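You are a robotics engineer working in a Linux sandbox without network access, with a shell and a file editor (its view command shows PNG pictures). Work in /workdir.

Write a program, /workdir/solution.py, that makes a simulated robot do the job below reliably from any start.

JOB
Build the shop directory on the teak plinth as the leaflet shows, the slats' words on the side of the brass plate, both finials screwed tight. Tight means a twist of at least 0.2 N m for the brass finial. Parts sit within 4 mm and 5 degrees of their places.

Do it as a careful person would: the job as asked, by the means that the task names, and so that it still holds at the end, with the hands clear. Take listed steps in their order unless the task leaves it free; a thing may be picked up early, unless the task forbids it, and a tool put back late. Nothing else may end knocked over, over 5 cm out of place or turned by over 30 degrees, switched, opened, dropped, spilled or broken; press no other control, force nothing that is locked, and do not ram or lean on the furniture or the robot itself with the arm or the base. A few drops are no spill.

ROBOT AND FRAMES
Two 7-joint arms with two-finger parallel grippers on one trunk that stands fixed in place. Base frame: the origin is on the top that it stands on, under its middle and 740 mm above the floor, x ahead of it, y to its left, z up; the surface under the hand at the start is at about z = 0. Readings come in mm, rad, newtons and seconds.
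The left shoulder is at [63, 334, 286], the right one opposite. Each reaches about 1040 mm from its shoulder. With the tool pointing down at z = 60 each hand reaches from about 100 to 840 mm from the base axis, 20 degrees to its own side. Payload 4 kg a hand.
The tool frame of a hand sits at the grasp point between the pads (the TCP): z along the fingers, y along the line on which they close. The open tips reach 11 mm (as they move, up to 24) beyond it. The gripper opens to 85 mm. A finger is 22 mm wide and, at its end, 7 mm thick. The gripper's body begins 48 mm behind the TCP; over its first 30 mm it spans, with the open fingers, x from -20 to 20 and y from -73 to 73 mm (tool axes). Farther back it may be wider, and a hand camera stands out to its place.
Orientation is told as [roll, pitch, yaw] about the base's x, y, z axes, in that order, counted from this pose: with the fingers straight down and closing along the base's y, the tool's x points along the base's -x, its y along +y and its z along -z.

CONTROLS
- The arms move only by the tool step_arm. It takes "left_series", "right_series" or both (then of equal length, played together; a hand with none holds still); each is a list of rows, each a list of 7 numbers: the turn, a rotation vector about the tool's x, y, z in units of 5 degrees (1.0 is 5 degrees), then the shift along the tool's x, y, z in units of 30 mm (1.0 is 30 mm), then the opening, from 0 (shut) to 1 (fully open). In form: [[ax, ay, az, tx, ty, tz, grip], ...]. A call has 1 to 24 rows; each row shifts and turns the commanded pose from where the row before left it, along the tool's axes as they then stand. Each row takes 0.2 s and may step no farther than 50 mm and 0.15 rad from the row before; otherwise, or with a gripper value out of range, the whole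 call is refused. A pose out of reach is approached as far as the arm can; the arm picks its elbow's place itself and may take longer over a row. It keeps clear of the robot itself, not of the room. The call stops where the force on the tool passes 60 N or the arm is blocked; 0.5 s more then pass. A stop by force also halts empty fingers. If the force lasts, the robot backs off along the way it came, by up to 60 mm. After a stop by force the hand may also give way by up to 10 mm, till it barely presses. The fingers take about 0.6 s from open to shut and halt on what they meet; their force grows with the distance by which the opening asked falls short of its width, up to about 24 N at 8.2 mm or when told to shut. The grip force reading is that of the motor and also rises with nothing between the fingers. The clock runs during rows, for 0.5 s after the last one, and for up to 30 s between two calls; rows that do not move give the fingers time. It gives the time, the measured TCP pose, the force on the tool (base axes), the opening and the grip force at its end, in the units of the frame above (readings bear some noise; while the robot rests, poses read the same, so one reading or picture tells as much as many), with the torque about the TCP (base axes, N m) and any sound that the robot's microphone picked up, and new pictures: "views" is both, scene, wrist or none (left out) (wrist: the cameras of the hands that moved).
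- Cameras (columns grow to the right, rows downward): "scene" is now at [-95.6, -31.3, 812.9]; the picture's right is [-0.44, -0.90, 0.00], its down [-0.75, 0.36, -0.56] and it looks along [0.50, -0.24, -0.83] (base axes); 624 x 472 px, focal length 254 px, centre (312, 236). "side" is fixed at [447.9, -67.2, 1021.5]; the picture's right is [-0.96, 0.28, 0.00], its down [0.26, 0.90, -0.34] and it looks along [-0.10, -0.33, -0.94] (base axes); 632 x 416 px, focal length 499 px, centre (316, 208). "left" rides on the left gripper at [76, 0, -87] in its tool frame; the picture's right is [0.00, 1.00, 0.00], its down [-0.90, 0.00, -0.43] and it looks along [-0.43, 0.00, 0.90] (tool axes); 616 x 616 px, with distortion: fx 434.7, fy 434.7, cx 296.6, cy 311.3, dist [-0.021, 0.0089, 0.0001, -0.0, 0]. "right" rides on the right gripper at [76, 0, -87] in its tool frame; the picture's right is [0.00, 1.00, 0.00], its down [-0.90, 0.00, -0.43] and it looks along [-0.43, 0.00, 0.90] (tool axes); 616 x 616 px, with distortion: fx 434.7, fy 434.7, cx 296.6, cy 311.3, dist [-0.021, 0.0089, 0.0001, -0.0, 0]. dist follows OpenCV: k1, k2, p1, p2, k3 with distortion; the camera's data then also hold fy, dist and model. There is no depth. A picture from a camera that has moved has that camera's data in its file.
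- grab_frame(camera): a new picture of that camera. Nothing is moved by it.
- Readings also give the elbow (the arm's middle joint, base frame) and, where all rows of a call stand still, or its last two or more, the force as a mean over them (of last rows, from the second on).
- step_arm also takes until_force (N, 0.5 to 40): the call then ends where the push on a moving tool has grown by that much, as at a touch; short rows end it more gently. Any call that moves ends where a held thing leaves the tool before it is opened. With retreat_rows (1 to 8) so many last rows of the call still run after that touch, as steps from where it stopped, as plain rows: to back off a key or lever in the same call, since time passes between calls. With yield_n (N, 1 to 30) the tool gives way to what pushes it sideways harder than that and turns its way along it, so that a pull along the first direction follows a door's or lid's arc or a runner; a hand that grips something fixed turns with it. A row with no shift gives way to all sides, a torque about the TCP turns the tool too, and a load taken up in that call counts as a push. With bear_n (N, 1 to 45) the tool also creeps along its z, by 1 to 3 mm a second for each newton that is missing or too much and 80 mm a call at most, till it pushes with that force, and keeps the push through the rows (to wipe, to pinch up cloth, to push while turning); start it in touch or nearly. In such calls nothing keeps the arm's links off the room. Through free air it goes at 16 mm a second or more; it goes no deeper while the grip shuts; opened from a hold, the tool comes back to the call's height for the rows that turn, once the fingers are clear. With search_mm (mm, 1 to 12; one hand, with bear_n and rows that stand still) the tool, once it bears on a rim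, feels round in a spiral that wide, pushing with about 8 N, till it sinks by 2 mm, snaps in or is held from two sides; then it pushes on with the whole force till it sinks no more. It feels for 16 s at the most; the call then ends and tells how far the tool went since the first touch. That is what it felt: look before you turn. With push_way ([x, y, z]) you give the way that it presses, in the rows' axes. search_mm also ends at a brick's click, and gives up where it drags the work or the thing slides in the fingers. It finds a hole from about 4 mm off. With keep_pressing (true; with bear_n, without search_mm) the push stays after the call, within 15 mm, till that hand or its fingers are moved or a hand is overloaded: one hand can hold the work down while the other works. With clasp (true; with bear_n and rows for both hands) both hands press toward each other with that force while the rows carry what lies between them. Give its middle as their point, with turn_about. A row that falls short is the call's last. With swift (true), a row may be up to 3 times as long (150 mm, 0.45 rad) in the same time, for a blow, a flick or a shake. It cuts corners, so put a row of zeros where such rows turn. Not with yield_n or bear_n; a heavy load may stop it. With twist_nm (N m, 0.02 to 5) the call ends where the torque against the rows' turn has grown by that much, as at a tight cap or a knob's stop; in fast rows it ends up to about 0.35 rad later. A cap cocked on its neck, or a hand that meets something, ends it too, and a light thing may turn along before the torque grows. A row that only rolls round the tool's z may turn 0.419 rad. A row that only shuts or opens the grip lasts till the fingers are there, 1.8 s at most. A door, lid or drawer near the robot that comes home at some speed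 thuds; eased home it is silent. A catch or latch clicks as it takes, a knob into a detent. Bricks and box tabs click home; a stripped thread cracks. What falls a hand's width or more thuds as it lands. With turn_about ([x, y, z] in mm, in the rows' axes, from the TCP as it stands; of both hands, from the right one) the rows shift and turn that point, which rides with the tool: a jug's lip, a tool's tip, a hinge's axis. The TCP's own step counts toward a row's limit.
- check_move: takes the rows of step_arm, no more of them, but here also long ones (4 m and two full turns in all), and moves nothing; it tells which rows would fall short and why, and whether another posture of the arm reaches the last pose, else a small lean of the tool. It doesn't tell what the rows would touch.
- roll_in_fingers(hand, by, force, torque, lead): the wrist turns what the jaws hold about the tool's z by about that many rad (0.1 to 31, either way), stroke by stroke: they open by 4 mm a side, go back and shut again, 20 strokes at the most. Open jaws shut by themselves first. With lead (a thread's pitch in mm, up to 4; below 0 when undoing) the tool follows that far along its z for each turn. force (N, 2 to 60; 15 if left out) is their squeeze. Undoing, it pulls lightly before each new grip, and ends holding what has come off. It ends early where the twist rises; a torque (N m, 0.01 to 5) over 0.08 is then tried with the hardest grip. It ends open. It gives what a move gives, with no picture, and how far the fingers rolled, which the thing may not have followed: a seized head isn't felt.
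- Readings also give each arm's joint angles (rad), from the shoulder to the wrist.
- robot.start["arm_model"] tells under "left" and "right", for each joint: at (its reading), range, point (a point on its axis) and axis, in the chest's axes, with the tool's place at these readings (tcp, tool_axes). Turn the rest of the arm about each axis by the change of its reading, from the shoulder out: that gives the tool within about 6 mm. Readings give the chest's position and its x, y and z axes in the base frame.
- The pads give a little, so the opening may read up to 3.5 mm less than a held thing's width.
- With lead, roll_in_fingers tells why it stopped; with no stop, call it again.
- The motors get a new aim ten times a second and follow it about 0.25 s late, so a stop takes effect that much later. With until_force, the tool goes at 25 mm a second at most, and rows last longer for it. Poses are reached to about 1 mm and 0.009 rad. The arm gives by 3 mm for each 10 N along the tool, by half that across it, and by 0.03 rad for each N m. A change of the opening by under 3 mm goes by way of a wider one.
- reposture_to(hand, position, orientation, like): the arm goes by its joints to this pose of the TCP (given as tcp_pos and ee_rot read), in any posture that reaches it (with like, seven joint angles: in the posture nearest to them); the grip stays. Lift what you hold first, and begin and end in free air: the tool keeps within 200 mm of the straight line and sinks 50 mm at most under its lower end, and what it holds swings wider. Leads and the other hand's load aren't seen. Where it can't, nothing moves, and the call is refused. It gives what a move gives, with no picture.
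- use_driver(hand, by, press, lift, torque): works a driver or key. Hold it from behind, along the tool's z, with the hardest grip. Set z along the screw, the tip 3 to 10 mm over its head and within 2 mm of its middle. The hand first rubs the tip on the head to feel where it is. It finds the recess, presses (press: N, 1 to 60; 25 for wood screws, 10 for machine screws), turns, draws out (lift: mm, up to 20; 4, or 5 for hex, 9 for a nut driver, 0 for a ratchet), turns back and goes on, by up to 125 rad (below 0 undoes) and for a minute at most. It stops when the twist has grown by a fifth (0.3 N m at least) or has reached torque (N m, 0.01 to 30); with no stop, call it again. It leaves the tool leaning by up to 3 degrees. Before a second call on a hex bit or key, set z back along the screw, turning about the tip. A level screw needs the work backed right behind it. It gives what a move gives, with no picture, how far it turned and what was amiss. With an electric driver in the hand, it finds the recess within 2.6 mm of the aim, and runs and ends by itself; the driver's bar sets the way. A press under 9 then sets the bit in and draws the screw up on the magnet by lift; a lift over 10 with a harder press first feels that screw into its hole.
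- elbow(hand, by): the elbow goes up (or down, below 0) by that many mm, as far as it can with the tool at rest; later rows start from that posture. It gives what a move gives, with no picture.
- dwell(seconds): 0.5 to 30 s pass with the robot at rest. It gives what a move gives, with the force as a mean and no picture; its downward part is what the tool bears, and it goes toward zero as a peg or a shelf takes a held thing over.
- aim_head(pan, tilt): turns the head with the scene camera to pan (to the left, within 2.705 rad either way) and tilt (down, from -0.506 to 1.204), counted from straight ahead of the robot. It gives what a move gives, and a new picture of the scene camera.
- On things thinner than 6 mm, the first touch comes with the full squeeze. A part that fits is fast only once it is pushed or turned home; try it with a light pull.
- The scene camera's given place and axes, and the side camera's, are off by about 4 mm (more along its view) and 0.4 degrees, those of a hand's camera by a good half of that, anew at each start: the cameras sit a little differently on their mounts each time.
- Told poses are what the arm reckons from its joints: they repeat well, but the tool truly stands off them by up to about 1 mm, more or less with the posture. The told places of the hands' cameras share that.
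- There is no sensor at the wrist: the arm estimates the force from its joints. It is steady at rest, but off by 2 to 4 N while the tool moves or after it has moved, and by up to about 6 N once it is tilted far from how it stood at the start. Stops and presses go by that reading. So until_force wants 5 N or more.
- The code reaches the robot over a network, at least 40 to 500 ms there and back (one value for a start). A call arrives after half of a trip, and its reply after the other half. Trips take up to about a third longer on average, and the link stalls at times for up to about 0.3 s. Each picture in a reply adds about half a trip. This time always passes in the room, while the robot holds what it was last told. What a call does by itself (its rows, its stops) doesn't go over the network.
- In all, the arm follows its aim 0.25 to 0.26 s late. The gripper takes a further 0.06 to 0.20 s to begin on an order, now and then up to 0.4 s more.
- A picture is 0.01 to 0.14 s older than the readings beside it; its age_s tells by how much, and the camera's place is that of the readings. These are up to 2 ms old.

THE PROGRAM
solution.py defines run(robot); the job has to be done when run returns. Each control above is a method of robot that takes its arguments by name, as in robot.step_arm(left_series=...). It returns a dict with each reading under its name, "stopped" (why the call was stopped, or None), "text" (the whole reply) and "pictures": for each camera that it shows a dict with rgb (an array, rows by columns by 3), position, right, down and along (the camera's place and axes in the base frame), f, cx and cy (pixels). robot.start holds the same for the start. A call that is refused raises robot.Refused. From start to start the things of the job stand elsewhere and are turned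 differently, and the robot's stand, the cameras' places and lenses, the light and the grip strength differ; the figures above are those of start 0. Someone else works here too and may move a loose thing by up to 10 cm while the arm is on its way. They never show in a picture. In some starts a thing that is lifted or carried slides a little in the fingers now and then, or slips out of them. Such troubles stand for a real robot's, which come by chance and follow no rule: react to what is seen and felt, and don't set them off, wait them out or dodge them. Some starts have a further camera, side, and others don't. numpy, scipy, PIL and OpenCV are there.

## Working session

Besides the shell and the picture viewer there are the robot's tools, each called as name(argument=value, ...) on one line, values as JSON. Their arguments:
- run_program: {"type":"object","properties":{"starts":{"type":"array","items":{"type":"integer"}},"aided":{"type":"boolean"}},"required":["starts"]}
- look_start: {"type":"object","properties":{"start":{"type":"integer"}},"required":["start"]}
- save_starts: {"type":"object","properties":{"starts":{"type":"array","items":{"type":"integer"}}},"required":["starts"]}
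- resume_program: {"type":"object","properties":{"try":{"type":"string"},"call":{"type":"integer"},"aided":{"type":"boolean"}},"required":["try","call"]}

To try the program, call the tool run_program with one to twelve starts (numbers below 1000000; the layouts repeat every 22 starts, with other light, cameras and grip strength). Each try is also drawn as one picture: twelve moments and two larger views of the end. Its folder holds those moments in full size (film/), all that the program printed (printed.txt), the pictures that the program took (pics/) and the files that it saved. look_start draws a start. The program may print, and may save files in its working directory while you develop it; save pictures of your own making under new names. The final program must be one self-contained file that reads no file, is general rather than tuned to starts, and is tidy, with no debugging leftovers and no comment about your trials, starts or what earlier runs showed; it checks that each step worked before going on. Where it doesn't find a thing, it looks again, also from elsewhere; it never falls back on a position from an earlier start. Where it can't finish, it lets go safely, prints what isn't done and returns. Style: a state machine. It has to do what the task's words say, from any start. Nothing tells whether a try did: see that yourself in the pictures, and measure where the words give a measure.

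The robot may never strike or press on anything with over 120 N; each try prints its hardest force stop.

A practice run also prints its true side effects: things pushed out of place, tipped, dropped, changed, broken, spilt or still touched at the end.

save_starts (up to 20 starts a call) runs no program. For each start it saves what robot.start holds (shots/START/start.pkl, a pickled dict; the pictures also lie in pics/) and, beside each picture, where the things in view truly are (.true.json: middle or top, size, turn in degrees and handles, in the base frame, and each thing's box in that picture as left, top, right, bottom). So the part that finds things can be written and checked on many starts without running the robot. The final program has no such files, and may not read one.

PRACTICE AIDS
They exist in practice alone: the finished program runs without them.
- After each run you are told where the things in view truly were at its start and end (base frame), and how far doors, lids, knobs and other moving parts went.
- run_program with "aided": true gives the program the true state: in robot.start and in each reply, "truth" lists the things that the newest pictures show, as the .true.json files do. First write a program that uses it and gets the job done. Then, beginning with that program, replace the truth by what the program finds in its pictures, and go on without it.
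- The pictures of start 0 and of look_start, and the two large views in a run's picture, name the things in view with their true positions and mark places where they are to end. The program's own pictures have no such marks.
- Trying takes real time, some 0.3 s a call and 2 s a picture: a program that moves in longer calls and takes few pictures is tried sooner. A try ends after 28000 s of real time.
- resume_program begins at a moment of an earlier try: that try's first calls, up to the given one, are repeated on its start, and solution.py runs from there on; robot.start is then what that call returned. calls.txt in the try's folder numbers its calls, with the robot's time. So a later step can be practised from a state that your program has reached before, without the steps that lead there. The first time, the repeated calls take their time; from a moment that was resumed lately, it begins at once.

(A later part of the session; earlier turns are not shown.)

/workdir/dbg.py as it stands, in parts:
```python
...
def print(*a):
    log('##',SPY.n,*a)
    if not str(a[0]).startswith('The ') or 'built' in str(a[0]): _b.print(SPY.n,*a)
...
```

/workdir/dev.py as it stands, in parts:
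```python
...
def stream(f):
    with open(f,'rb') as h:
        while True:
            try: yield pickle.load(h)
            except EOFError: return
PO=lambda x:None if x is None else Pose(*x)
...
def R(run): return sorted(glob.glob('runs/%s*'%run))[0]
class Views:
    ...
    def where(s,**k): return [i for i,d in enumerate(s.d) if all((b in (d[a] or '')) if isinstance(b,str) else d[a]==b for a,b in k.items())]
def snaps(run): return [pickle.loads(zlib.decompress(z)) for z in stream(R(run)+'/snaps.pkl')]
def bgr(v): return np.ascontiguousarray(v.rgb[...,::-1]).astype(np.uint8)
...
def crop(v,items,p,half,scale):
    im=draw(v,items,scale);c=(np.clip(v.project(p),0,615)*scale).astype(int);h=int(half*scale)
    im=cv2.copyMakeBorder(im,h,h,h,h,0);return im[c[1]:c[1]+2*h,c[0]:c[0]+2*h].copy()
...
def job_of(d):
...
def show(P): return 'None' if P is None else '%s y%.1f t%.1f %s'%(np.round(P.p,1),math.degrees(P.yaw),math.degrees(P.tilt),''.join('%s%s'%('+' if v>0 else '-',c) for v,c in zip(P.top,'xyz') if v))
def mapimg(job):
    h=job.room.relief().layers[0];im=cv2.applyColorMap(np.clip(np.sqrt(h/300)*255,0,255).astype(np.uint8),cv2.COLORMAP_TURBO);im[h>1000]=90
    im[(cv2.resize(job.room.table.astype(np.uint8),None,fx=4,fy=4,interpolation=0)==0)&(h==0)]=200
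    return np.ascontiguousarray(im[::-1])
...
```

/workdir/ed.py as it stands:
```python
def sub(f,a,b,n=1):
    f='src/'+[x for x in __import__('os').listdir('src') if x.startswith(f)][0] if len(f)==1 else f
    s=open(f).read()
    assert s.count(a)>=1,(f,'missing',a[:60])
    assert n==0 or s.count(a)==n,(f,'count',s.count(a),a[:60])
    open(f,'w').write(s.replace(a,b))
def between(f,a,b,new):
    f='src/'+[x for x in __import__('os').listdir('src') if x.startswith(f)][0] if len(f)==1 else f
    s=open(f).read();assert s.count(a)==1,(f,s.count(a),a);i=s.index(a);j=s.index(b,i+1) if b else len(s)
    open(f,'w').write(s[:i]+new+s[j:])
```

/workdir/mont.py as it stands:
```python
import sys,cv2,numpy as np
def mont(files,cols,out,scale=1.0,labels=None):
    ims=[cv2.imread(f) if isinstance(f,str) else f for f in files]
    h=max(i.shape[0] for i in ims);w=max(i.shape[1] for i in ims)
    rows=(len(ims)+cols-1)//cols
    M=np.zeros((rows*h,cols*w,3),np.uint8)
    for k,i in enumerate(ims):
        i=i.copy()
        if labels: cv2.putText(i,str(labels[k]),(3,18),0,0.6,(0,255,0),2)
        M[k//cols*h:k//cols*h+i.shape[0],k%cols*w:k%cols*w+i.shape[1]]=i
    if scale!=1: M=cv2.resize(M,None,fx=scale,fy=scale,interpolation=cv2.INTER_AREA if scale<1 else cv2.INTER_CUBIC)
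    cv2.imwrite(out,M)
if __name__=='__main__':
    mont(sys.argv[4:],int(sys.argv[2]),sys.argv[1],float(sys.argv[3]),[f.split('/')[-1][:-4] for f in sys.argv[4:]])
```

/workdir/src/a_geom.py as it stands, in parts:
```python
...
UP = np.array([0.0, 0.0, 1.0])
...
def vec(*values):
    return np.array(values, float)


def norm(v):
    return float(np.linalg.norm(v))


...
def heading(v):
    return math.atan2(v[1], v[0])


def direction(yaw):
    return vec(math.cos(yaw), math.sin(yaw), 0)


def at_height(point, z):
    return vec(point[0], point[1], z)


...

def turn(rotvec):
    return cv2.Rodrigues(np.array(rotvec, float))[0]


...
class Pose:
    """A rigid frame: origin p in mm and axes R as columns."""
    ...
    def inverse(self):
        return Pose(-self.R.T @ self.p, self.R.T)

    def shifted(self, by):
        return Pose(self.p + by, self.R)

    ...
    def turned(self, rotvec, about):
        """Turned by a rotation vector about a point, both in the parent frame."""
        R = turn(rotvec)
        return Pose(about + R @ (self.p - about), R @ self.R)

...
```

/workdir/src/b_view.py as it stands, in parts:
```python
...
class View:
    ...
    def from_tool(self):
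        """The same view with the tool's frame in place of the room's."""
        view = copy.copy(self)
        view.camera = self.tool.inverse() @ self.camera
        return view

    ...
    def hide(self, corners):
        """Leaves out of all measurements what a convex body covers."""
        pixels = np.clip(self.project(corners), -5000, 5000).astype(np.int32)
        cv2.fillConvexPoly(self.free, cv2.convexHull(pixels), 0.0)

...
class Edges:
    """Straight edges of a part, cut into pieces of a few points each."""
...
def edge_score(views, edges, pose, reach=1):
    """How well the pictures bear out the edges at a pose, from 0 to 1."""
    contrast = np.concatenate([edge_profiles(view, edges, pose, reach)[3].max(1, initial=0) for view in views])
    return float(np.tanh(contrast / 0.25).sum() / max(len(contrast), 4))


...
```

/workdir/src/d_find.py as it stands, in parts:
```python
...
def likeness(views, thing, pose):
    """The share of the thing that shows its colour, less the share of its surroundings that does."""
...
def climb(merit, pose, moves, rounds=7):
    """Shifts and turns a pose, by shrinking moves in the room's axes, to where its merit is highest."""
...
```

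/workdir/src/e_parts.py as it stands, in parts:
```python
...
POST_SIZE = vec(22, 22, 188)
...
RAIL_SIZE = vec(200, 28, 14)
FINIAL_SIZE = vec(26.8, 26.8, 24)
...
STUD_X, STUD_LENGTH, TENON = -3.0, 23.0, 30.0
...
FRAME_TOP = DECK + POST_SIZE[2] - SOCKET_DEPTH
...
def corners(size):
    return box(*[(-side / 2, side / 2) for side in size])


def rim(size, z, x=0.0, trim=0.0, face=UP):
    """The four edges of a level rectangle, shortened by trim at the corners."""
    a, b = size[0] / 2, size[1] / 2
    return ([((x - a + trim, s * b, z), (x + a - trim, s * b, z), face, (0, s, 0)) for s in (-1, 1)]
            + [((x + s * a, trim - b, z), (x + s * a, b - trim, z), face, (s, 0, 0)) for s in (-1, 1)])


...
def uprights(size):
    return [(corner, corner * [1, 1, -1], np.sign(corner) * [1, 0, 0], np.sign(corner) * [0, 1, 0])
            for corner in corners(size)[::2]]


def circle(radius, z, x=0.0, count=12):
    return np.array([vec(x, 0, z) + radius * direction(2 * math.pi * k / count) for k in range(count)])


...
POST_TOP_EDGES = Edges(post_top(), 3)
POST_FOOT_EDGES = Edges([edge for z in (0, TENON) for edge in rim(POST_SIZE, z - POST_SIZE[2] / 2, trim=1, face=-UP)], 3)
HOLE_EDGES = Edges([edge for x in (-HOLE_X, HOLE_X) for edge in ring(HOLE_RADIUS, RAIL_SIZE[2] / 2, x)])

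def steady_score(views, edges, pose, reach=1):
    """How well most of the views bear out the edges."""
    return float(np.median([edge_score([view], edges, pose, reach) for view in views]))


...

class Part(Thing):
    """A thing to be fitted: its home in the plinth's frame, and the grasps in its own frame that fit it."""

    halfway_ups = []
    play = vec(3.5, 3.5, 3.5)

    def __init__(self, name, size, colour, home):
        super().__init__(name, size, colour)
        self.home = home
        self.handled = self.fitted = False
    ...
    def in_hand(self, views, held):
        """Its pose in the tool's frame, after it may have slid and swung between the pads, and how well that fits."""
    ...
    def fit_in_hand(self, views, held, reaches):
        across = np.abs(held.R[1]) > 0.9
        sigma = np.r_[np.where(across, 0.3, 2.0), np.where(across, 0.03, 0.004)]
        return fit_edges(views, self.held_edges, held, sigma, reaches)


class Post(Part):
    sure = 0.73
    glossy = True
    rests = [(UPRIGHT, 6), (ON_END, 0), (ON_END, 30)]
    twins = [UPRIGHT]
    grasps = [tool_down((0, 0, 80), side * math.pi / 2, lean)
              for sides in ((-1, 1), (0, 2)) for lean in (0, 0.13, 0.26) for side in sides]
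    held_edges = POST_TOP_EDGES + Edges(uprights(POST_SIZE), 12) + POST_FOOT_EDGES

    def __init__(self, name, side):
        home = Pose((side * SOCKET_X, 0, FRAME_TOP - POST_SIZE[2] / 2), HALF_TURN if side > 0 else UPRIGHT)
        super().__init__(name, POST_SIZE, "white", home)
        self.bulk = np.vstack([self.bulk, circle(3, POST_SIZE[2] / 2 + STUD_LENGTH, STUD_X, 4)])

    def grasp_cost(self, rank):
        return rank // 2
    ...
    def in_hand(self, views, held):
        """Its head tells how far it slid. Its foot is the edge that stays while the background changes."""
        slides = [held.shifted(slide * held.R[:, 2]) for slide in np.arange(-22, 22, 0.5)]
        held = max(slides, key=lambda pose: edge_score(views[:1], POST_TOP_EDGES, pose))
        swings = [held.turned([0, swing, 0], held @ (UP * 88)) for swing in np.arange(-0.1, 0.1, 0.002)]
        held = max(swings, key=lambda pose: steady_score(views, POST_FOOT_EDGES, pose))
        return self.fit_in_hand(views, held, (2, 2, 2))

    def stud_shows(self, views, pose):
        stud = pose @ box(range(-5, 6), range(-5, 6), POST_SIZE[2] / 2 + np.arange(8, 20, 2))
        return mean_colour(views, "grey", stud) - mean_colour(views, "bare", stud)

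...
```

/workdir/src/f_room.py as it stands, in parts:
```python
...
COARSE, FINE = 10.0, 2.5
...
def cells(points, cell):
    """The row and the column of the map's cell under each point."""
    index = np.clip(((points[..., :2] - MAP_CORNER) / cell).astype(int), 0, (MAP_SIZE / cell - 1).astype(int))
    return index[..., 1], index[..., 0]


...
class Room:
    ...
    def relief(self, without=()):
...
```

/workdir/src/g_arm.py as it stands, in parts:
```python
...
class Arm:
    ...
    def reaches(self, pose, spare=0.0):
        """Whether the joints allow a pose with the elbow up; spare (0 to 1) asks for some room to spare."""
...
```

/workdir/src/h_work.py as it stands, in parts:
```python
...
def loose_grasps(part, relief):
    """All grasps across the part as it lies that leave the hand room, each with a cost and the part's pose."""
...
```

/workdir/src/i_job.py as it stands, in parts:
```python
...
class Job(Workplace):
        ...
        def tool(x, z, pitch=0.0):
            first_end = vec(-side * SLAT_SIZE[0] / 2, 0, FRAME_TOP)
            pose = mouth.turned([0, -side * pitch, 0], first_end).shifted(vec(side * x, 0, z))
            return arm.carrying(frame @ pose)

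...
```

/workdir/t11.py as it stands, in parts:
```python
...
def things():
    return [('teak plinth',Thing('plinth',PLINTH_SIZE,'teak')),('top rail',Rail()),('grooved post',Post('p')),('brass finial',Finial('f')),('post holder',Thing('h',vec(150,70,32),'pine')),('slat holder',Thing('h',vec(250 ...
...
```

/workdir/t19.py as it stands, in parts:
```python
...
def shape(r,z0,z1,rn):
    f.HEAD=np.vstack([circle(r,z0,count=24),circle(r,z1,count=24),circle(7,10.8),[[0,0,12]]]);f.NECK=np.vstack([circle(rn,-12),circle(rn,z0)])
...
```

```bash
cd /workdir && grep -n "second finial" runs/021_start1/log.txt | grep -v "== " | cut -c1-200 | head -30
```

```text
35:  stock second finial [  93.6 -819.2   12. ] y27.2 t0.0 +z
960:  fit second finial [  92.7 -818.5   12. ] y22.2 t0.0 +z m0.89 from [  93.6 -819.2   12. ] y27.2 t0.0 +z TRUE d[-0.3 -0.5  0. ] y-101 t0
963:  pick right second finial grasp [ 0.   0.  14.5] lean0
1001:## 830 Trouble: the second finial did not screw on (the grip shut on nothing).
1020:  fit second finial [ 309.2 -563.8   43. ] y-60.0 t0.0 -x m0.37 from [ 148.1 -618.4  221.8] y-80.4 t0.0 +z TRUE d[ 15.2 188.2  31. ] y-29 t180
1047:  fit second finial [ 293.8 -751.4   12. ] y5.5 t0.0 -z m0.96 from [ 295.2 -752.5   12. ] y36.3 t0.0 +z TRUE d[-0.2  0.6  0. ] y-29 t180
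1050:  pick right second finial grasp [  9.9   0.  -12.8] lean38
1077:  fit second finial [  62.  -787.3   13.4] y-60.0 t0.0 -x m0.88 from [  65.  -785.    13.4] y135.0 t0.0 +x TRUE d[ 0.  -0.3  0.4] y56 t85
1080:  pick right second finial grasp [-11.4   0.    8.8] lean38
1104:  fit second finial [  72.2 -837.6   12. ] y17.1 t0.0 +z m0.88 from [  65. -785.   12.] y-45.0 t0.0 +z TRUE d[0.2 0.4 0. ] y113 t0
1110:  fit second finial [  72.4 -837.7   12. ] y-7.9 t0.0 +z m0.91 from [  72.2 -837.6   12. ] y17.1 t0.0 +z TRUE d[0.4 0.3 0. ] y113 t0
1113:  pick right second finial grasp [ 0.   0.  14.5] lean0
1142:## 959 Trouble: the second finial did not screw on (the grip shut on nothing).
1162:  fit second finial [ 284.2 -665.3   13.4] y60.0 t0.0 -x m0.88 from [ 148.4 -619.4  221.8] y-80.4 t0.0 +z TRUE d[-0.8 -1.3  1.4] y156 t161
1166:  fit second finial [ 284.3 -664.6   12. ] y-24.0 t0.0 -z m0.88 from [ 284.2 -665.3   13.4] y60.0 t0.0 -x TRUE d[-0.7 -0.6  0. ] y156 t161
1169:  pick right second finial grasp [  0.    9.9 -12.8] lean38
1197:  fit second finial [  64.  -788.9   13.4] y-0.0 t0.0 -x m0.88 from [  65.  -785.    13.4] y45.0 t0.0 +y TRUE d[-1.   0.1  0.4] y-139 t85
1200:  pick right second finial grasp [-11.4   0.    8.8] lean38
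1224:  fit second finial [  66.4 -787.3   12. ] y-5.7 t0.0 +z m0.89 from [  65. -785.   12.] y-45.0 t0.0 +z TRUE d[-0.6 -0.3  0. ] y-158 t0
1227:  pick right second finial grasp [ 0.   0.  14.5] lean0
1255:## 1050 Trouble: the second finial did not screw on (the grip shut on nothing).
1275:  fit second finial [ 276.1 -625.3   12. ] y-7.7 t0.0 -z m0.94 from [ 148.1 -619.7  221.8] y-80.4 t0.0 +z TRUE d[ 1.1 -1.3  0. ] y139 t180
1279:  fit second finial [ 275.2 -623.8   12. ] y-11.1 t0.0 -z m0.98 from [ 276.1 -625.3   12. ] y-7.7 t0.0 -z TRUE d[0.2 0.2 0. ] y139 t180
1282:## 1072 Trouble: no hand can get at the second finial.
1300:  fit second finial [ 275.6 -624.2   12. ] y24.8 t0.0 -z m0.96 from [ 275.2 -623.8   12. ] y-11.1 t0.0 -z TRUE d[ 0.6 -0.2  0. ] y139 t180
1303:## 1087 Trouble: no hand can get at the second finial.
1320:  fit second finial [ 275.8 -624.1   12. ] y21.3 t0.0 -z m0.96 from [ 275.6 -624.2   12. ] y24.8 t0.0 -z TRUE d[ 0.8 -0.1  0. ] y139 t180
1323:## 1101 Trouble: no hand can get at the second finial.
1340:  fit second finial [ 275.8 -624.4   12. ] y20.8 t0.0 -z m0.95 from [ 275.8 -624.1   12. ] y21.3 t0.0 -z TRUE d[ 0.8 -0.4  0. ] y139 t180
1343:## 1115 Trouble: no hand can get at the second finial.
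```

```bash
cd /workdir && cat > t27.py <<'E'
from dev import *
S=snaps('021_start1');d=[d for d in S if d['n']<=1072][-1];job=job_of(d);print(d['state'])
f=job.part;print(show(f.pose),show(job.plinth.pose),(job.plinth.pose.inverse()@f.pose).p)
rel=job.room.relief(without=[f])
G=list(loose_grasps(f,rel));print(len(G))
for c,P,g in G[:30]: print(round(c),np.round(g.p,1),round(math.degrees((P@g).lean)),[a.reaches(P@g) for a in job.arms])
im=mapimg(job);r,c=cells(f.pose.p,FINE);cv2.circle(im,(int(c),im.shape[0]-1-int(r)),8,(255,255,255),1)
V=Views('021_start1');i=[i for i,x in enumerate(V.d) if x['n']<=1072][-1]
cv2.imwrite('tmp/a.png',np.hstack([im,cv2.resize(bgr(V[i]),(680,680))]))
E
python t27.py; sed -n 535,580p runs/021_start43/log.txt | grep -v "   el " | cut -c1-170;  sed -n 780,815p runs/021_start43/log.txt | cut -c1-170
```

```text
FIND_PLINTH
[ 275.2 -623.8   12. ] y-11.1 t0.0 -z [ 134.6 -538.6   18.9] y-80.4 t0.0 +z [107.58 124.3   -6.94]
0
   view 65 call 463 right [322.   84.4 150.7] lean15 roll2
   view 66 call 467 right [311.1  50.2 198.8] lean8 roll87
  fit white slat [304.6  54.7  13. ] y90.0 t0.0 +z m0.99 from [305.  55.  13.] y90.0 t0.0 +z TRUE d[ 0.6 -0.3  0. ] y90 t0
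   read white slat False [304.6  54.7  13. ] y90.0 t0.0 +z
== PLAN call 467 t=862 cpu=23 white slat
== REGRASP call 468 t=862 cpu=23 white slat
  pick right white slat grasp [ 0.   0.  13.9] lean0
   view 67 call 473 right [304.8  54.   87. ] lean0 roll32
   push 476 [304.7  55.2  26.8] short -0.1 F [ 0.8  1.3 -0.3]
  picked 478 5.9
  put right [ 275. -485.   13.] y-22.5 t0.0 +z lean0
   TEXT 480 heard: thud
   STOP 480 stopped in row 9 (right hand): the held thing left the tool; the commanded pose is now the
## 480 Trouble: the white slat slipped out of the fingers.
== RECOVER call 480 t=878 cpu=24 white slat
== FIND_PLINTH call 480 t=878 cpu=24 white slat
   view 68 call 487 right [ 279.7 -397.6  234.1] lean9 roll-104
   view 69 call 491 right [ 399.5 -264.1  306.3] lean9 roll32
  fit plinth [ 326.3 -345.7   19. ] y-41.9 t0.0 +z m0.56 from [ 326.5 -345.8   19. ] y-42.0 t0.0 +z TRUE d[ 0.3  0.3 -1. ] y-42 t0
== CHOOSE call 491 t=903 cpu=24 white slat
== LOCATE call 491 t=903 cpu=24 white slat
   view 70 call 495 right [332.6  72.1 152.7] lean15 roll1
   view 71 call 499 right [320.   37.6 200.4] lean8 roll87
  fit white slat [283.3  47.7   3. ] y88.7 t0.0 -y m1.00 from [314.6  43.   15. ] y87.7 t0.6 +z TRUE d[ 0.3 -0.3  0. ] y89 t90
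   el 678 step right tcp [ 103. -139.  235.] roll132 elbow [  67. -505.  668.] swivel 5 [ 90. -25.  -6. 142.  15.  48. 129.]
   view 92 call 679 right [ 102.6 -139.1  235.2] lean21 roll132
   read black slat True [178.1 -37.8  21. ] y-36.7 t0.0 +z
== PLAN call 679 t=1257 cpu=33 black slat
== FIT call 680 t=1257 cpu=33 black slat
  pick right black slat grasp [36.  0. 23.] lean0
   el 682 step right tcp [  95. -158.  160.] roll-1 elbow [  79. -312.  706.] swivel -3 [ 57.   4. -22. 136.   2.  49.  -2.]
   el 683 step right tcp [207. -60. 104.] roll-99 elbow [ 120. -199.  681.] swivel 2 [ 67.  20.   8. 129.  -5.  32. -93.]
   view 93 call 684 right [206.8 -59.6 103.7] lean0 roll-99
   el 685 step right tcp [207. -60. 104.] roll-99 elbow [ 120. -199.  681.] swivel 2 [ 67.  20.   8. 129.  -5.  32. -93.]
   el 686 step right tcp [206. -59.  74.] roll-99 elbow [ 135. -171.  668.] swivel 2 [ 67.  25.   6. 131.  -6.  25. -92.]
   el 687 step right tcp [206. -60.  44.] roll-99 elbow [ 152. -143.  652.] swivel 2 [ 65.  30.   5. 132.  -8.  19. -90.]
   push 687 [205.7 -59.5  43.7] short -0.3 F [ 0.3  1.4 -1.1]
   el 688 step right tcp [206. -59.  44.] roll-99 elbow [ 152. -143.  652.] swivel 2 [ 65.  30.   5. 132.  -8.  19. -90.]
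   el 689 step right tcp [206. -59.  82.] roll-99 elbow [ 130. -179.  672.] swivel 2 [ 67.  23.   7. 130.  -6.  27. -92.]
   STOP 689 stopped in row 8 (right hand): the held thing left the tool; the commanded pose is now the
## 689 Trouble: the black slat slipped out of the fingers.
== RECOVER call 689 t=1277 cpu=34 black slat
== FIND_PLINTH call 689 t=1277 cpu=34 black slat
   el 690 step right tcp [206. -59.  82.] roll-99 elbow [ 130. -179.  672.] swivel 2 [ 67.  23.   7. 130.  -6.  27. -92.]
   el 692 step right tcp [ 289. -378.  235.] roll-104 elbow [  -4. -373.  700.] swivel -11 [  29.  -11.   44.  129.    0.   56. -110.]
   el 693 step right tcp [ 279. -398.  235.] roll-104 elbow [ -18. -374.  697.] swivel -13 [  25.  -13.   45.  130.    1.   56. -112.]
   el 694 repo right tcp [ 280. -398.  234.] roll-104 elbow [   1. -328.  703.] swivel -4 [  -7.   -8.   19.  129.   -7.   57. -102.]
   view 94 call 695 right [ 279.6 -398.1  234.3] lean9 roll-104
   el 696 repo right tcp [ 280. -398.  234.] roll-104 elbow [  10. -311.  703.] swivel -0 [-27.  -7.   2. 129. -10.  57. -97.]
   el 698 step right tcp [ 371. -293.  296.] roll12 elbow [ 124. -341.  702.] swivel -3 [ -5.   9. -16. 100.   4.  80.  10.]
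   el 699 step right tcp [ 399. -264.  306.] roll32 elbow [ 148. -338.  697.] swivel -6 [ -1.  12. -20.  94.   9.  82.  27.]
   el 700 repo right tcp [ 399. -264.  306.] roll32 elbow [ 141. -316.  699.] swivel -1 [14. 11. -2. 95.  5. 81. 32.]
   view 95 call 701 right [ 398.7 -264.5  306. ] lean9 roll32
  fit plinth [ 326.1 -346.1   19. ] y-42.3 t0.0 +z m0.57 from [ 326.3 -345.7   19. ] y-41.9 t0.0 +z TRUE d[ 0.1 -0.1 -1. ] y-42 t0
== CHOOSE call 701 t=1300 cpu=34 black slat
== LOCATE call 701 t=1300 cpu=34 black slat
   el 703 step right tcp [200. -91. 143.] roll-98 elbow [ 133. -300.  699.] swivel -1 [ 26.  11.  -5. 141. -49.  34. -55.]
   view 96 call 704 right [200.2 -91.1 143.1] lean26 roll-98
   el 706 step right tcp [170. -55. 147.] roll0 elbow [ 111. -284.  701.] swivel -5 [ 47.  10. -23. 133.   7.  30.  -7.]
   el 707 repo right tcp [171. -54. 147.] roll0 elbow [  90. -276.  702.] swivel -1 [ 65.   8.  -2. 134.  -0.  30.   1.]
```

View /workdir/tmp/a.png

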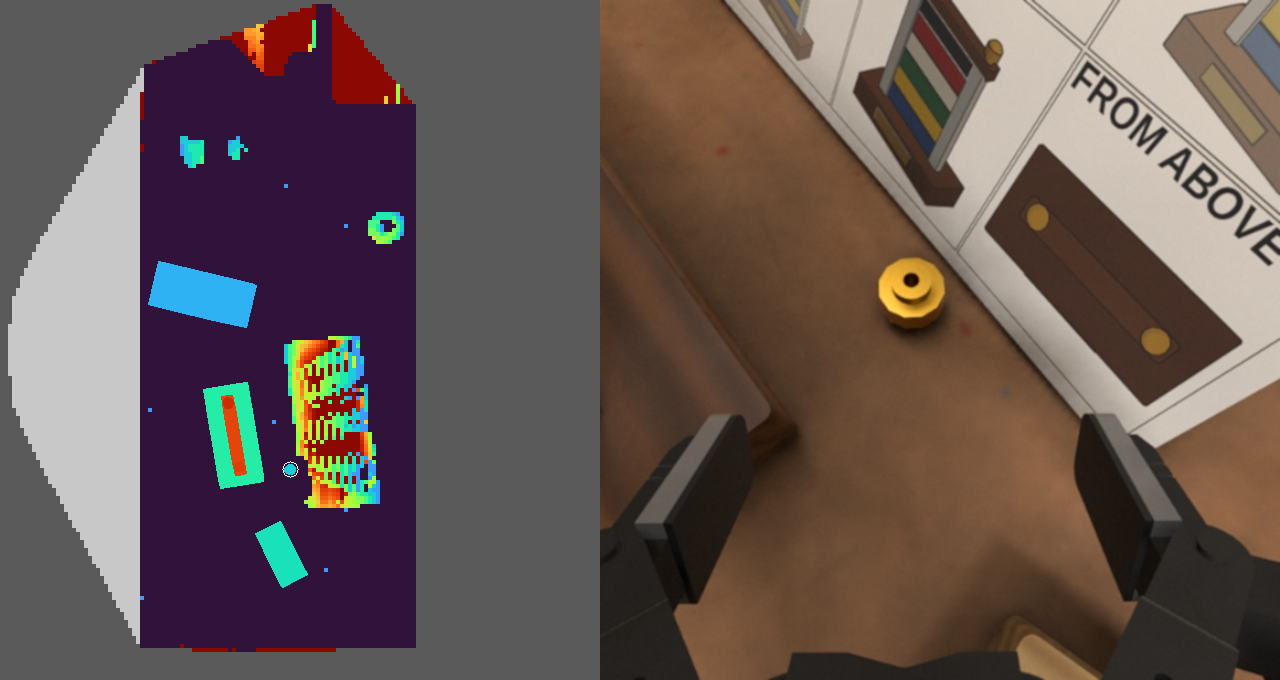

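```bash
cd /workdir && cat t23.py; echo ------; cat t24.py; echo -----; cat t25.py
```

```text
from dev import *
V=Views('021_start0');ids=V.where(load='second post',state='FIT')[:3];vs=[v.from_tool() for v in V[ids]]
held=PO(vs[0].x['held'])
slides = [held.shifted(slide * held.R[:, 2]) for slide in np.arange(-22, 22, 0.5)]
held = max(slides, key=lambda pose: edge_score(vs[:1], POST_TOP_EDGES, pose))
B=Edges(rim(POST_SIZE,-94,trim=1,face=-UP),3,dark=1);T=Edges(rim(POST_SIZE,-64,trim=1,face=-UP),3)
for sw in np.arange(-0.07,0.07,0.004):
    P=held.turned([0,sw,0],held@(UP*88))
    print('%.3f'%sw,np.round([edge_score([v],B,P) for v in vs],2),np.round([edge_score([v],T,P) for v in vs],2),'%.2f'%steady_score(vs,POST_FOOT_EDGES,P),(B.facing(P.inverse()@vs[0].camera.p)).sum())
V=Views('021_start2');vs=V[[22,23,24]]
P=vs[0].things['plinth'];pl=Plinth()
Q,sh=fit_edges(vs,pl.edges(None),P,(2,2,.5,0,0,.01));print(show(P),show(Q),sh)
cv2.imwrite('tmp/a.png',np.hstack([draw(vs[0],[(pl.edges(None),P)],2)[:800,200:1000],draw(vs[0],[(pl.edges(None),Q)],2)[:800,200:1000]]))
------
from dev import *
rows=[];ims=[]
for run in ['021_start1','021_start4','021_start30','021_start32','021_start37','021_start38','021_start40','021_start43']:
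    V=Views(run)
    for part in ('first finial','second finial'):
        ids=V.where(load=part,state='FIT')
        if not ids: continue
        v=V[ids[0]];P=v.things['plinth'];side=-1 if 'first' in part else 1
        tip=P@vec(side*82,0,FRAME_TOP+23)
        ims.append(cv2.resize(crop(v,[(circle(3,0,count=16),Pose(tip))],tip,130,2),(420,420)))
while len(ims)%4: ims.append(ims[0]*0)
cv2.imwrite('tmp/a.png',np.vstack([np.hstack(ims[i:i+4]) for i in range(0,len(ims),4)]))
-----
from dev import *
ims=[]
for run,part in [('021_start9','yellow slat'),('021_start43','blue slat'),('021_start1','yellow slat')]:
    d=[s for s in snaps(run) if s['state']=='REGRASP' and s['part']==part][0];job=job_of(d)
    im=mapimg(job);rel=job.room.relief(without=[job.part])
    px=lambda p:(int((p[0]-MAP_CORNER[0])/FINE),im.shape[0]-1-int((p[1]-MAP_CORNER[1])/FINE))
    for s,sp in job.room.open_spots(rel): cv2.circle(im,px(s),1,(255,255,255),-1)
    arm,pose,grasp=job.picks(job.part,rel)[0]
    t=time.time();ps=list(job.resting_places(arm,job.part,grasp,[UP],rel,pose.p));print(run,arm.side,len(ps),time.time()-t,[show(p) for p in ps[:5]])
    for p in ps: cv2.line(im,px(p@vec(-20,0,0)),px(p@vec(20,0,0)),(0,0,255),1)
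    for f in FEET: cv2.circle(im,px(f),20,(0,255,0),1)
    ims.append(im[40:620,80:520])
cv2.imwrite('tmp/a.png',cv2.resize(np.hstack(ims),None,fx=1.3,fy=1.3))
```

```bash
cd /workdir && cat > e1.py <<'E'
from ed import *
sub('e','''POST_FOOT_EDGES = Edges([edge for z in (0, TENON) for edge in rim(POST_SIZE, z - POST_SIZE[2] / 2, trim=1, face=-UP)], 3)
''','''POST_FOOT_EDGES = Edges(rim(POST_SIZE, -POST_SIZE[2] / 2, trim=1, face=-UP), 3, dark=1)
TENON_EDGES = Edges(rim(POST_SIZE, TENON - POST_SIZE[2] / 2, trim=1, face=-UP), 3)
''')
sub('e','''Edges(uprights(POST_SIZE), 12) + POST_FOOT_EDGES''','''Edges(uprights(POST_SIZE), 12) + POST_FOOT_EDGES + TENON_EDGES''')
between('e','''        slides = [held.shifted(slide * held.R[:, 2]) for slide in np.arange(-22, 22, 0.5)]''','''    def stud_shows''','''        slides = [held.shifted(slide * held.R[:, 2]) for slide in np.arange(-26, 26, 0.5)]
        held = max(slides, key=lambda pose: edge_score(views[:1], POST_TOP_EDGES, pose))
        swings = [held.turned([0, swing, 0], held @ (UP * 88)) for swing in np.arange(-0.1, 0.1, 0.002)]
        held = max(swings, key=lambda pose: (steady_score(views, POST_FOOT_EDGES, pose)
                                             + 0.3 * steady_score(views, TENON_EDGES, pose)))
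        return self.fit_in_hand(views, held, (2, 2, 2))

''')
E
python e1.py; cat > t28.py <<'E'
from dev import *
import sys
ims=[]
for run in sorted(glob.glob('runs/021_*')):
    V=Views(run[5:]+'' if 0 else run[5:]) if 0 else None
    V=Views.__new__(Views);V.d=list(stream(run+'/views.pkl'))
    for part in ('first post','second post'):
        ids=V.where(load=part,state='FIT')
        out=[]
        for k in range(0,min(len(ids),9),3):
            vs=V[ids[k:k+3]];post=Post('p',1)
            g=min((g.inverse() for g in Post.grasps),key=PO(vs[0].x['held']).angle_to)
            h,sh=post.in_hand([v.from_tool() for v in vs],g)
            foot=h@vec(0,0,-94)-g@vec(0,0,-94)
            out.append('%s sh%.2f'%(np.round(foot,1),sh))
            if k==0:
                v=vs[1];ims.append(crop(v,[(POST_FOOT_EDGES+TENON_EDGES,v.tool@h)],v.tool@h@vec(0,0,-85),32,4))
        print(run[5:],part,*out)
while len(ims)%6: ims.append(ims[0]*0)
cv2.imwrite('tmp/a.png',np.vstack([np.hstack(ims[i:i+6]) for i in range(0,len(ims),6)]))
E
python t28.py
```

```text
021_start0 first post [-0.4  0.3  2.1] sh0.90 [-0.4  0.3  2.2] sh0.88
021_start0 second post [-0.4 -0.3  1.3] sh0.92 [-0.8 -0.   1.4] sh0.89
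021_start1 first post [-0.3  0.7  0.8] sh0.87 [-0.3  0.7  0.8] sh0.90 [-0.3  0.6  1. ] sh0.84
021_start1 second post [-0.1 -0.3  2. ] sh0.84
021_start2 first post [-1.2 -0.3  1. ] sh0.93 [-1.2 -0.3  1. ] sh0.92
021_start2 second post [-0.7  0.3  1.3] sh0.92 [-0.6  0.3  0.8] sh0.92 [-0.5  0.6 -0.1] sh0.90
021_start28 first post [-0.2 -0.9  3.1] sh0.80
021_start28 second post [-0.9  0.4  2.3] sh0.92
021_start30 first post [-0.5  0.2  2.9] sh0.89
021_start30 second post [0.1 0.1 0.4] sh0.94 [ 0.  -0.   0.4] sh0.88 [ 0.7 -0.2  2.1] sh0.88
021_start32 first post [-1.2  0.1  1.7] sh0.84 [-1.5 -0.   2. ] sh0.93
021_start32 second post [-1.5 -0.1  2.4] sh0.89
021_start37 first post [-1.   0.2  0.7] sh0.88
021_start37 second post [-0.8  0.3  1.4] sh0.92 [-1.2  0.2  1.4] sh0.88 [-1.2  0.2  1.4] sh0.89
021_start38 first post [-1.7 -0.7  0.8] sh0.88
021_start38 second post [-2.9  0.6 23.2] sh0.88
021_start4 first post [-1.5 -0.5  1.1] sh0.92
021_start4 second post [-0.9 -0.4  0.7] sh0.95
021_start40 first post [-0.5 -0.5  0.2] sh0.87
021_start40 second post [-0.7 -0.   1.4] sh0.87
021_start43 first post [-0.2 -0.9  1.8] sh0.94
021_start43 second post [-0.4  0.3  5.2] sh0.93
021_start9 first post [ 0.2 -0.1  1.8] sh0.79
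021_start9 second post [ 0.  -0.1  0.5] sh0.96 [-0.   0.5  0.7] sh0.96 [0.1 0.6 1.5] sh0.83
```

View /workdir/tmp/a.png

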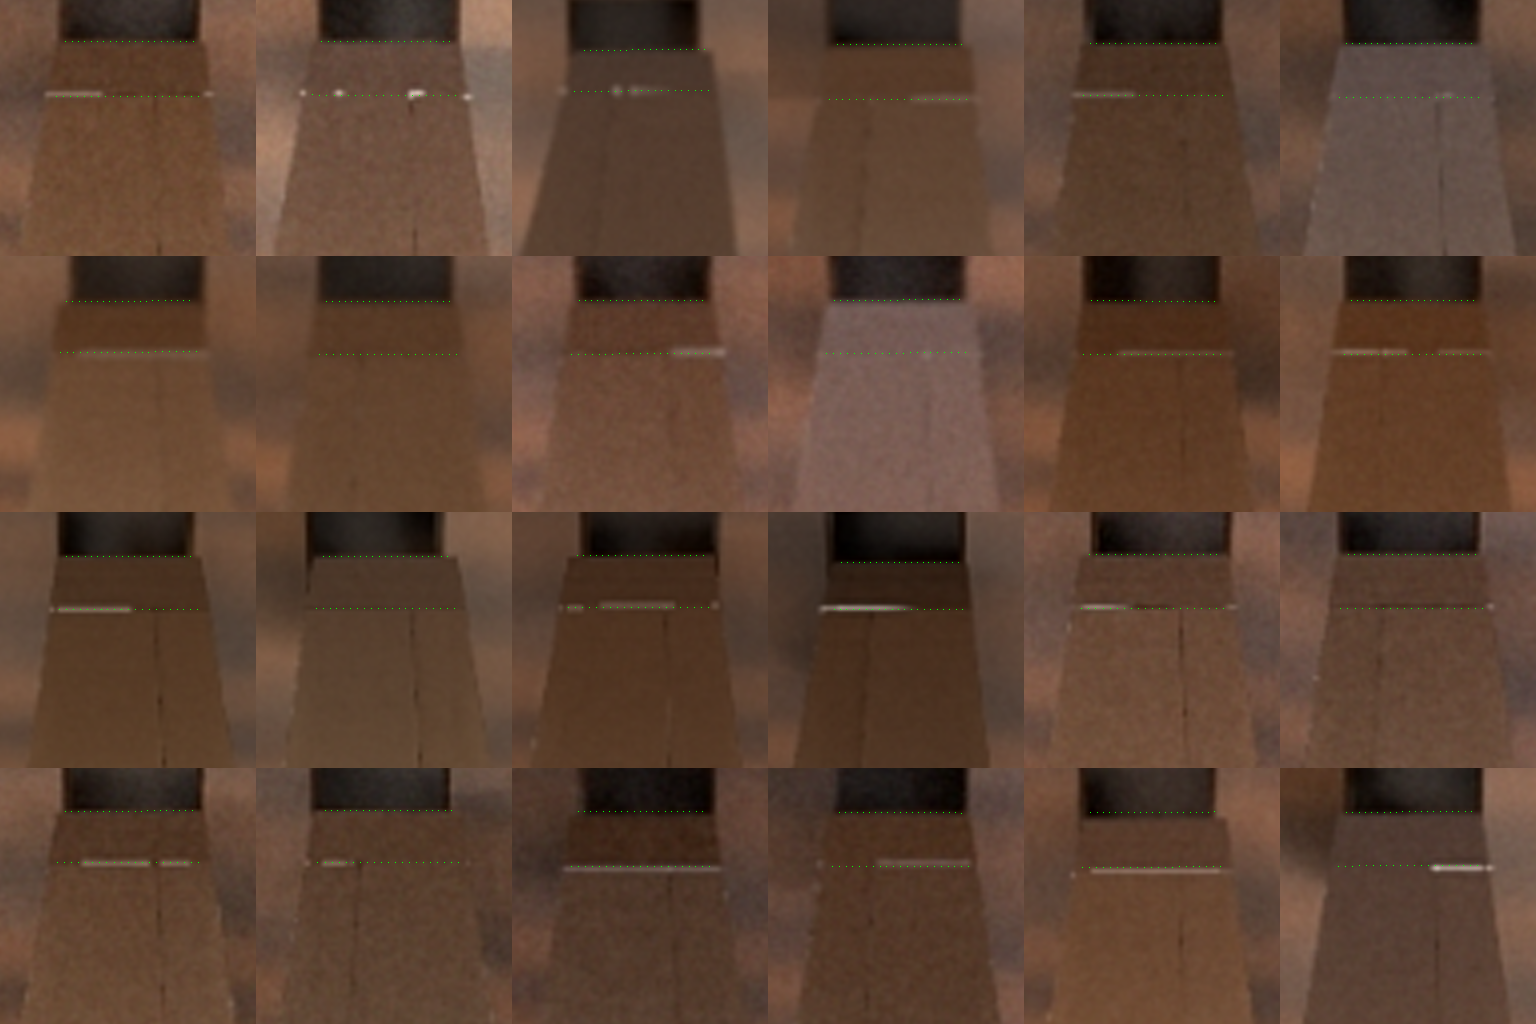

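```bash
cd /workdir && cat > e2.py <<'E'
from ed import *
sub('e','''class Part(Thing):
    """A thing to be fitted''','''class Stud(Thing):
    """What stands out of the top rail of a post's stud."""

    def __init__(self):
        super().__init__("stud", vec(6, 6, STUD_LENGTH - RAIL_SIZE[2]), "grey")

    def bodies(self, pose):
        return [pose @ np.vstack([circle(3, sign * self.size[2] / 2) for sign in (-1, 1)])]

    def find(self, views, guess):
        """Its pose within a few millimetres of a guess, or None."""
        merit = functools.partial(evidence, views, self)
        pose = max((guess.shifted(miss) for miss in hexagons(2, 3)), key=merit)
        pose = climb(merit, pose, np.eye(6)[:2])
        return pose if likeness(views, self, pose) > 0.25 else None


class Part(Thing):
    """A thing to be fitted''')
sub('a','''def turn(rotvec):''','''def hexagons(spacing, rings):
    """The origin and rings of evenly spaced level points around it, the nearest first."""
    steps = [(a, b) for a, b in itertools.product(range(-rings, rings + 1), repeat=2) if abs(a + b) <= rings]
    points = [spacing * (a * direction(0) + b * direction(math.pi / 3)) for a, b in steps]
    return sorted(points, key=lambda point: (round(norm(point), 3), heading(point)))


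def turn(rotvec):''')
E
python e2.py; cat > t29.py <<'E'
from dev import *
ims=[];stud=Stud()
for run in ['021_start1','021_start4','021_start30','021_start32','021_start37','021_start38','021_start40','021_start43']:
    V=Views(run)
    for part in ('first finial','second finial'):
        ids=V.where(load=part,state='FIT')
        out=[]
        for k in ids[:8:2]:
            v=V[k];P=v.things['plinth'];P=Pose(at_height(P.p,19.5),P.R);side=-1 if 'first' in part else 1
            v.hide(v.tool@PO(v.x['held'])@corners(FINIAL_SIZE+2))
            g=P@Pose((side*82,0,FRAME_TOP+18.5));s=stud.find([v],g)
            out.append('None' if s is None else '%s l%.2f'%(np.round((g.inverse()@s).p[:2],1),likeness([v],stud,s)))
            if k==ids[0]: ims.append(crop(v,[(np.vstack([circle(3,z,count=24) for z in (-4.5,4.5)]),s or g)],g.p,40,3))
        print(run,part,*out)
while len(ims)%5: ims.append(ims[0]*0)
cv2.imwrite('tmp/a.png',np.vstack([np.hstack(ims[i:i+5]) for i in range(0,len(ims),5)]))
E
python t29.py
```

```text
021_start1 first finial [1. 1.] l0.63 [0.6 0.2] l0.85
021_start1 second finial [1.1 0.8] l0.60 [-0.3  0.5] l0.60
021_start4 first finial [0.1 1.4] l0.84
021_start4 second finial [-0.1  1. ] l0.82
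021_start30 first finial [0.8 0.4] l0.74
021_start30 second finial [0. 0.] l0.67
021_start32 first finial [0.1 1.6] l0.80
021_start32 second finial [-1.   2.8] l0.62 [-0.3  3. ] l0.59 [-0.5  2.4] l0.59 [-0.6  1.3] l0.60
021_start37 first finial [-0.2 -0.5] l0.66 [-0.1 -0.7] l0.80
021_start37 second finial
021_start38 first finial [0.4 1. ] l0.66
021_start38 second finial [-0.   0.9] l0.60
021_start40 first finial [0.1 0.9] l0.87
021_start40 second finial [0.3 0.3] l0.78
021_start43 first finial [-0.4  0.7] l0.89
021_start43 second finial [0.2 0.1] l0.64 [0.1 0.1] l0.76 [0.  0.4] l0.78 [ 0.3 -0.1] l0.65
```

View /workdir/tmp/a.png

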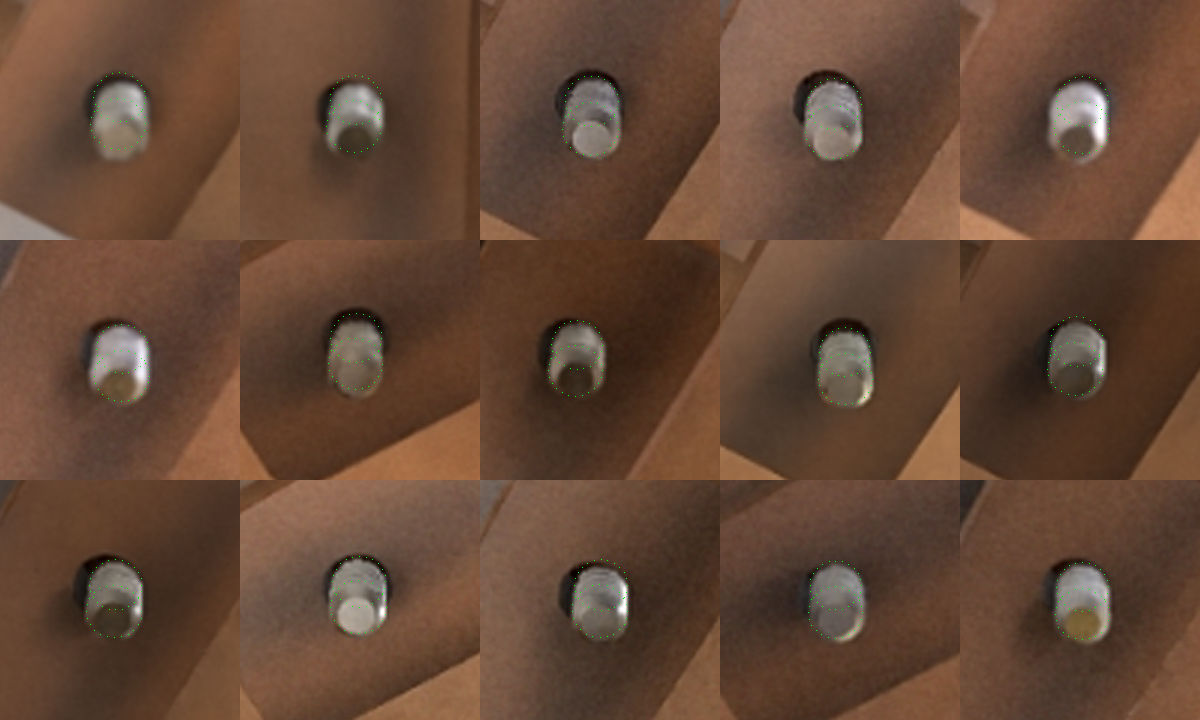

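```bash
cd /workdir && for r in 1 4 30 32 37 38 40 43; do echo "-- $r"; awk '/^== FIT .*top rail/{p=1} /^== LOCATE/{p=0} p&&/push|frame d|load share/' runs/021_start$r/log.txt | cut -c1-110; done; echo; for r in 4 30 32 38 ; do echo "-- $r"; awk '/^== FIT .*finial/{p=1} /^== LOCATE/{p=0} p&&/push|rolled/' runs/021_start$r/log.txt | cut -c1-110 | head -16; done
```

```text
-- 1
   push 722 [   3.6 -676.5   26.2] short 0.2 F [ 0.4 -0.9  2.2]
   load share 0.81 d [ 0.1 -0.1  0.4] [-0.   1.7 -0.1]
   frame d [-0.1  0.5  0.3]
   push 731 [ 134.8 -538.4  238. ] short 0.3 F [ 2.4 -0.3  1.6]
   push 732 [ 134.9 -537.9  222.6] short 3.9 F [ 0.5 -0.3  2.1]
-- 4
   push 634 [ 323.7 -617.4   25.9] short -0.1 F [-0.8  0.6  3.1]
   load share 0.79 d [-0.2  0.   0.3] [ 0.  -0.3 -0. ]
   frame d [-0.7  1.1 -0.1]
   push 643 [ 369.3 -354.7  237.8] short 0.2 F [0.2 0.5 1.3]
   push 644 [ 369.9 -355.1  222.1] short 3.5 F [-1.8  0.4  2.1]
-- 30
   push 1045 [ 411.8 -607.2   25.5] short -0.5 F [0.4 0.9 0.4]
   load share 0.88 d [ 0.4 -0.3  0.7] [ 0.  -0.8 -0.4]
   frame d [-0.6  0.2  0.3]
   push 1054 [ 353.9 -376.5  236.9] short -0.4 F [ 0.4 -0.1  0.8]
   push 1055 [ 354.4 -376.1  222.1] short 3.8 F [0.  0.3 2.4]
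-- 32
   push 474 [ 429.4 -601.3   26.6] short 0.6 F [0.4 0.7 1.1]
   load share 0.89 d [ 0.5 -0.  -0. ] [ 0.  -0.4 -0.2]
   frame d [-1.1  1.2  0. ]
   push 483 [ 369.8 -367.8  238.4] short -0.1 F [-0.3  0.4  0.5]
   push 484 [ 370.1 -367.4  222.8] short 3.3 F [-1.2 -1.   8.4]
-- 37
   push 568 [ 421.2 -630.7   25.7] short -0.3 F [-0.6 -0.6 -1.5]
   load share 0.76 d [ 0.7 -0.  -0.4] [ 0.  -0.3 -0.2]
   frame d [-0.8 -0.   0.1]
   push 577 [ 328.  -297.7  237.3] short -0.3 F [ 1.2 -0.1 -0.9]
   push 578 [ 328.7 -297.5  222.6] short 4.0 F [-0.3 -0.3 -0.2]
-- 38
   push 538 [ 353.2 -657.7   26. ] short -0.0 F [ 0.7 -1.5  0.7]
   load share 0.78 d [-1.  -0.   0.2] [-0. -0.  0.]
   frame d [-0.8  1.2 -0.1]
   push 547 [ 356.1 -368.4  237.5] short 0.0 F [-0.7 -1.3 -0.1]
   push 548 [ 356.6 -368.2  222. ] short 3.5 F [-1.  -0.4  7.5]
-- 40
   push 512 [ 417.4 -577.2   25.8] short -0.2 F [ 2.2 -1.   0.2]
   load share 0.79 d [-0.3  0.   0.3] [ 0.  -0.4 -0. ]
   frame d [-0.5  0.8 -0.1]
   push 521 [ 290.8 -339.1  237.2] short -0.3 F [ 2.8  0.1 -0.6]
   push 522 [ 290.8 -339.2  222.2] short 3.7 F [ 1.4 -0.9  2.1]
-- 43
   push 757 [ 386.  -637.2   26.1] short 0.1 F [-1.  -0.1 -1.9]
   load share 0.78 d [-0.7 -0.1 -0.5] [0.  0.3 0. ]
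   frame d [-0.7  0.6  0.2]
   push 766 [ 325.6 -344.7  237.9] short -0.6 F [-0.4  1.2 -2.3]
   push 767 [ 325.6 -344.4  222.5] short 3.0 F [-0.6  1.   6.6]

-- 4
   push 671 [ 505.  -499.2   26.5] short -0.0 F [-1.   1.3  0.5]
   push 679 [ 298.1 -317.2  242.9] short 4.1 F [-2.   0.2  0.3]
   TEXT 680 fingers rolled: 15.184
   rolled 680 [ 297.6 -317.4  239.8] 39.9 [-0.  -0.   0.1]
   TEXT 682 fingers rolled: 15.708
   rolled 682 [ 297.8 -317.   237.7] 39.9 [-0.3 -0.1  0.1]
   TEXT 684 fingers rolled: 7.069
   rolled 684 [ 298.  -316.8  236.4] 39.5 [-0.3  0.   0.2]
   push 709 [ 469.5 -542.9   25.9] short -0.6 F [0.6 0.4 1.7]
   push 716 [ 443.3 -392.9  246.3] short 8.2 F [-0.1 -0.1  1.4]
   push 722 [ 443.  -394.1  242.4] short 4.3 F [-0.5 -0.8  1.3]
   TEXT 723 fingers rolled: 15.708
   rolled 723 [ 443.1 -393.8  239.5] 40.9 [-0.  -0.4  0.1]
   TEXT 725 fingers rolled: 15.708
   rolled 725 [ 440.4 -392.5  237. ] 40.2 [-0.2 -0.3  0.2]
   TEXT 727 fingers rolled: 6.667
-- 30
   push 1084 [ 467.8 -527.2   26.3] short -0.2 F [0.7 0.8 0.7]
   push 1091 [ 289.5 -326.3  242.7] short 3.4 F [-0.5 -0.1  1.8]
   TEXT 1092 fingers rolled: 15.184
   rolled 1092 [ 288.3 -325.6  240.6] 38.4 [-0.1  0.1  0.1]
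   TEXT 1094 fingers rolled: 12.566
   rolled 1094 [ 289.  -325.8  239. ] 38.4 [-0.1  0.3  0.1]
   TEXT 1096 fingers rolled: 10.228
   rolled 1096 [ 289.1 -325.7  236.6] 38.4 [-0.1  0.1  0.2]
   push 1121 [ 542.3 -630.3   26.2] short -0.3 F [0.8 0.7 1.1]
   push 1128 [ 420.8 -426.4  246.9] short 5.9 F [-0.2 -0.6  1.5]
   TEXT 1129 fingers rolled: 15.533
   rolled 1129 [ 417.7 -426.6  244.1] 39.2 [-0.1  0.1  0.1]
   TEXT 1131 fingers rolled: 15.708
   rolled 1131 [ 418.2 -425.3  241.8] 40.0 [-0.1  0.1  0.2]
   TEXT 1133 fingers rolled: 8.849
   rolled 1133 [ 419.  -426.3  239.3] 39.6 [-0.1  0.3  0.1]
-- 32
   push 508 [ 525.3 -545.8   26.1] short -0.4 F [-2.   0.1  0.2]
   push 516 [ 325.1 -301.4  246.6] short 7.6 F [-1.   0.2 -0.1]
   push 522 [ 323.6 -300.5  242.5] short 3.4 F [-1.2 -0.6  1.3]
   TEXT 523 fingers rolled: 15.184
   rolled 523 [ 322.3 -300.4  240.2] 39.1 [ 0.1 -0.1 -0. ]
   TEXT 525 fingers rolled: 15.708
   rolled 525 [ 323.9 -300.3  236.6] 39.7 [ 0.1 -0.  -0.1]
   TEXT 527 fingers rolled: 7.069
   rolled 527 [ 322.2 -300.6  235.3] 38.9 [ 0.1 -0.1 -0.1]
   push 561 [ 512.2 -561.    26.5] short 0.0 F [-0.1 -0.4  0.3]
   push 568 [ 418.8 -435.1  247.1] short 7.2 F [-1.5 -0.3  0.5]
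   push 574 [ 419.  -434.6  247.2] short 7.0 F [-1.2 -1.1  1. ]
   push 580 [ 420.7 -435.7  247.3] short 7.1 F [-0.8  0.4  0.8]
   push 586 [ 417.7 -434.7  247.3] short 7.2 F [-1.7 -0.1  1.5]
   push 592 [ 419.2 -436.3  247.3] short 7.1 F [-0.8  0.4  1.2]
   push 598 [ 419.2 -433.9  247.1] short 6.9 F [-1.4  0.2  0.9]
-- 38
   push 575 [ 490.4 -519.6   26.2] short -0.3 F [-0.4 -1.2 -0.4]
   push 582 [ 288.6 -325.7  242.8] short 4.2 F [-0.1 -0.4  1.5]
   TEXT 583 fingers rolled: 15.359
   rolled 583 [ 287.5 -325.6  240.6] 38.9 [ 0.   0.1 -0. ]
   TEXT 585 fingers rolled: 15.533
   rolled 585 [ 286.2 -324.7  238.3] 39.6 [0.3 0.2 0. ]
   TEXT 587 fingers rolled: 7.086
   rolled 587 [ 289.2 -324.6  236.6] 38.5 [-0.  -0.  -0.1]
   push 612 [ 495.1 -605.6   26.8] short 0.3 F [ 0.4 -0.9 -0.2]
   push 619 [ 426.6 -413.   243.3] short 3.7 F [-0.7 -1.4 -0.3]
   TEXT 620 fingers rolled: 16.755
   rolled 620 [ 426.3 -413.8  241.4] 40.0 [-0.2 -0.2 -0.1]
   TEXT 622 fingers rolled: 12.566
   rolled 622 [ 426.1 -410.7  239.4] 40.0 [-0.1  0.  -0.1]
   TEXT 624 fingers rolled: 8.308
   rolled 624 [ 427.1 -410.4  236.9] 39.6 [-0.   0.1  0.1]
```

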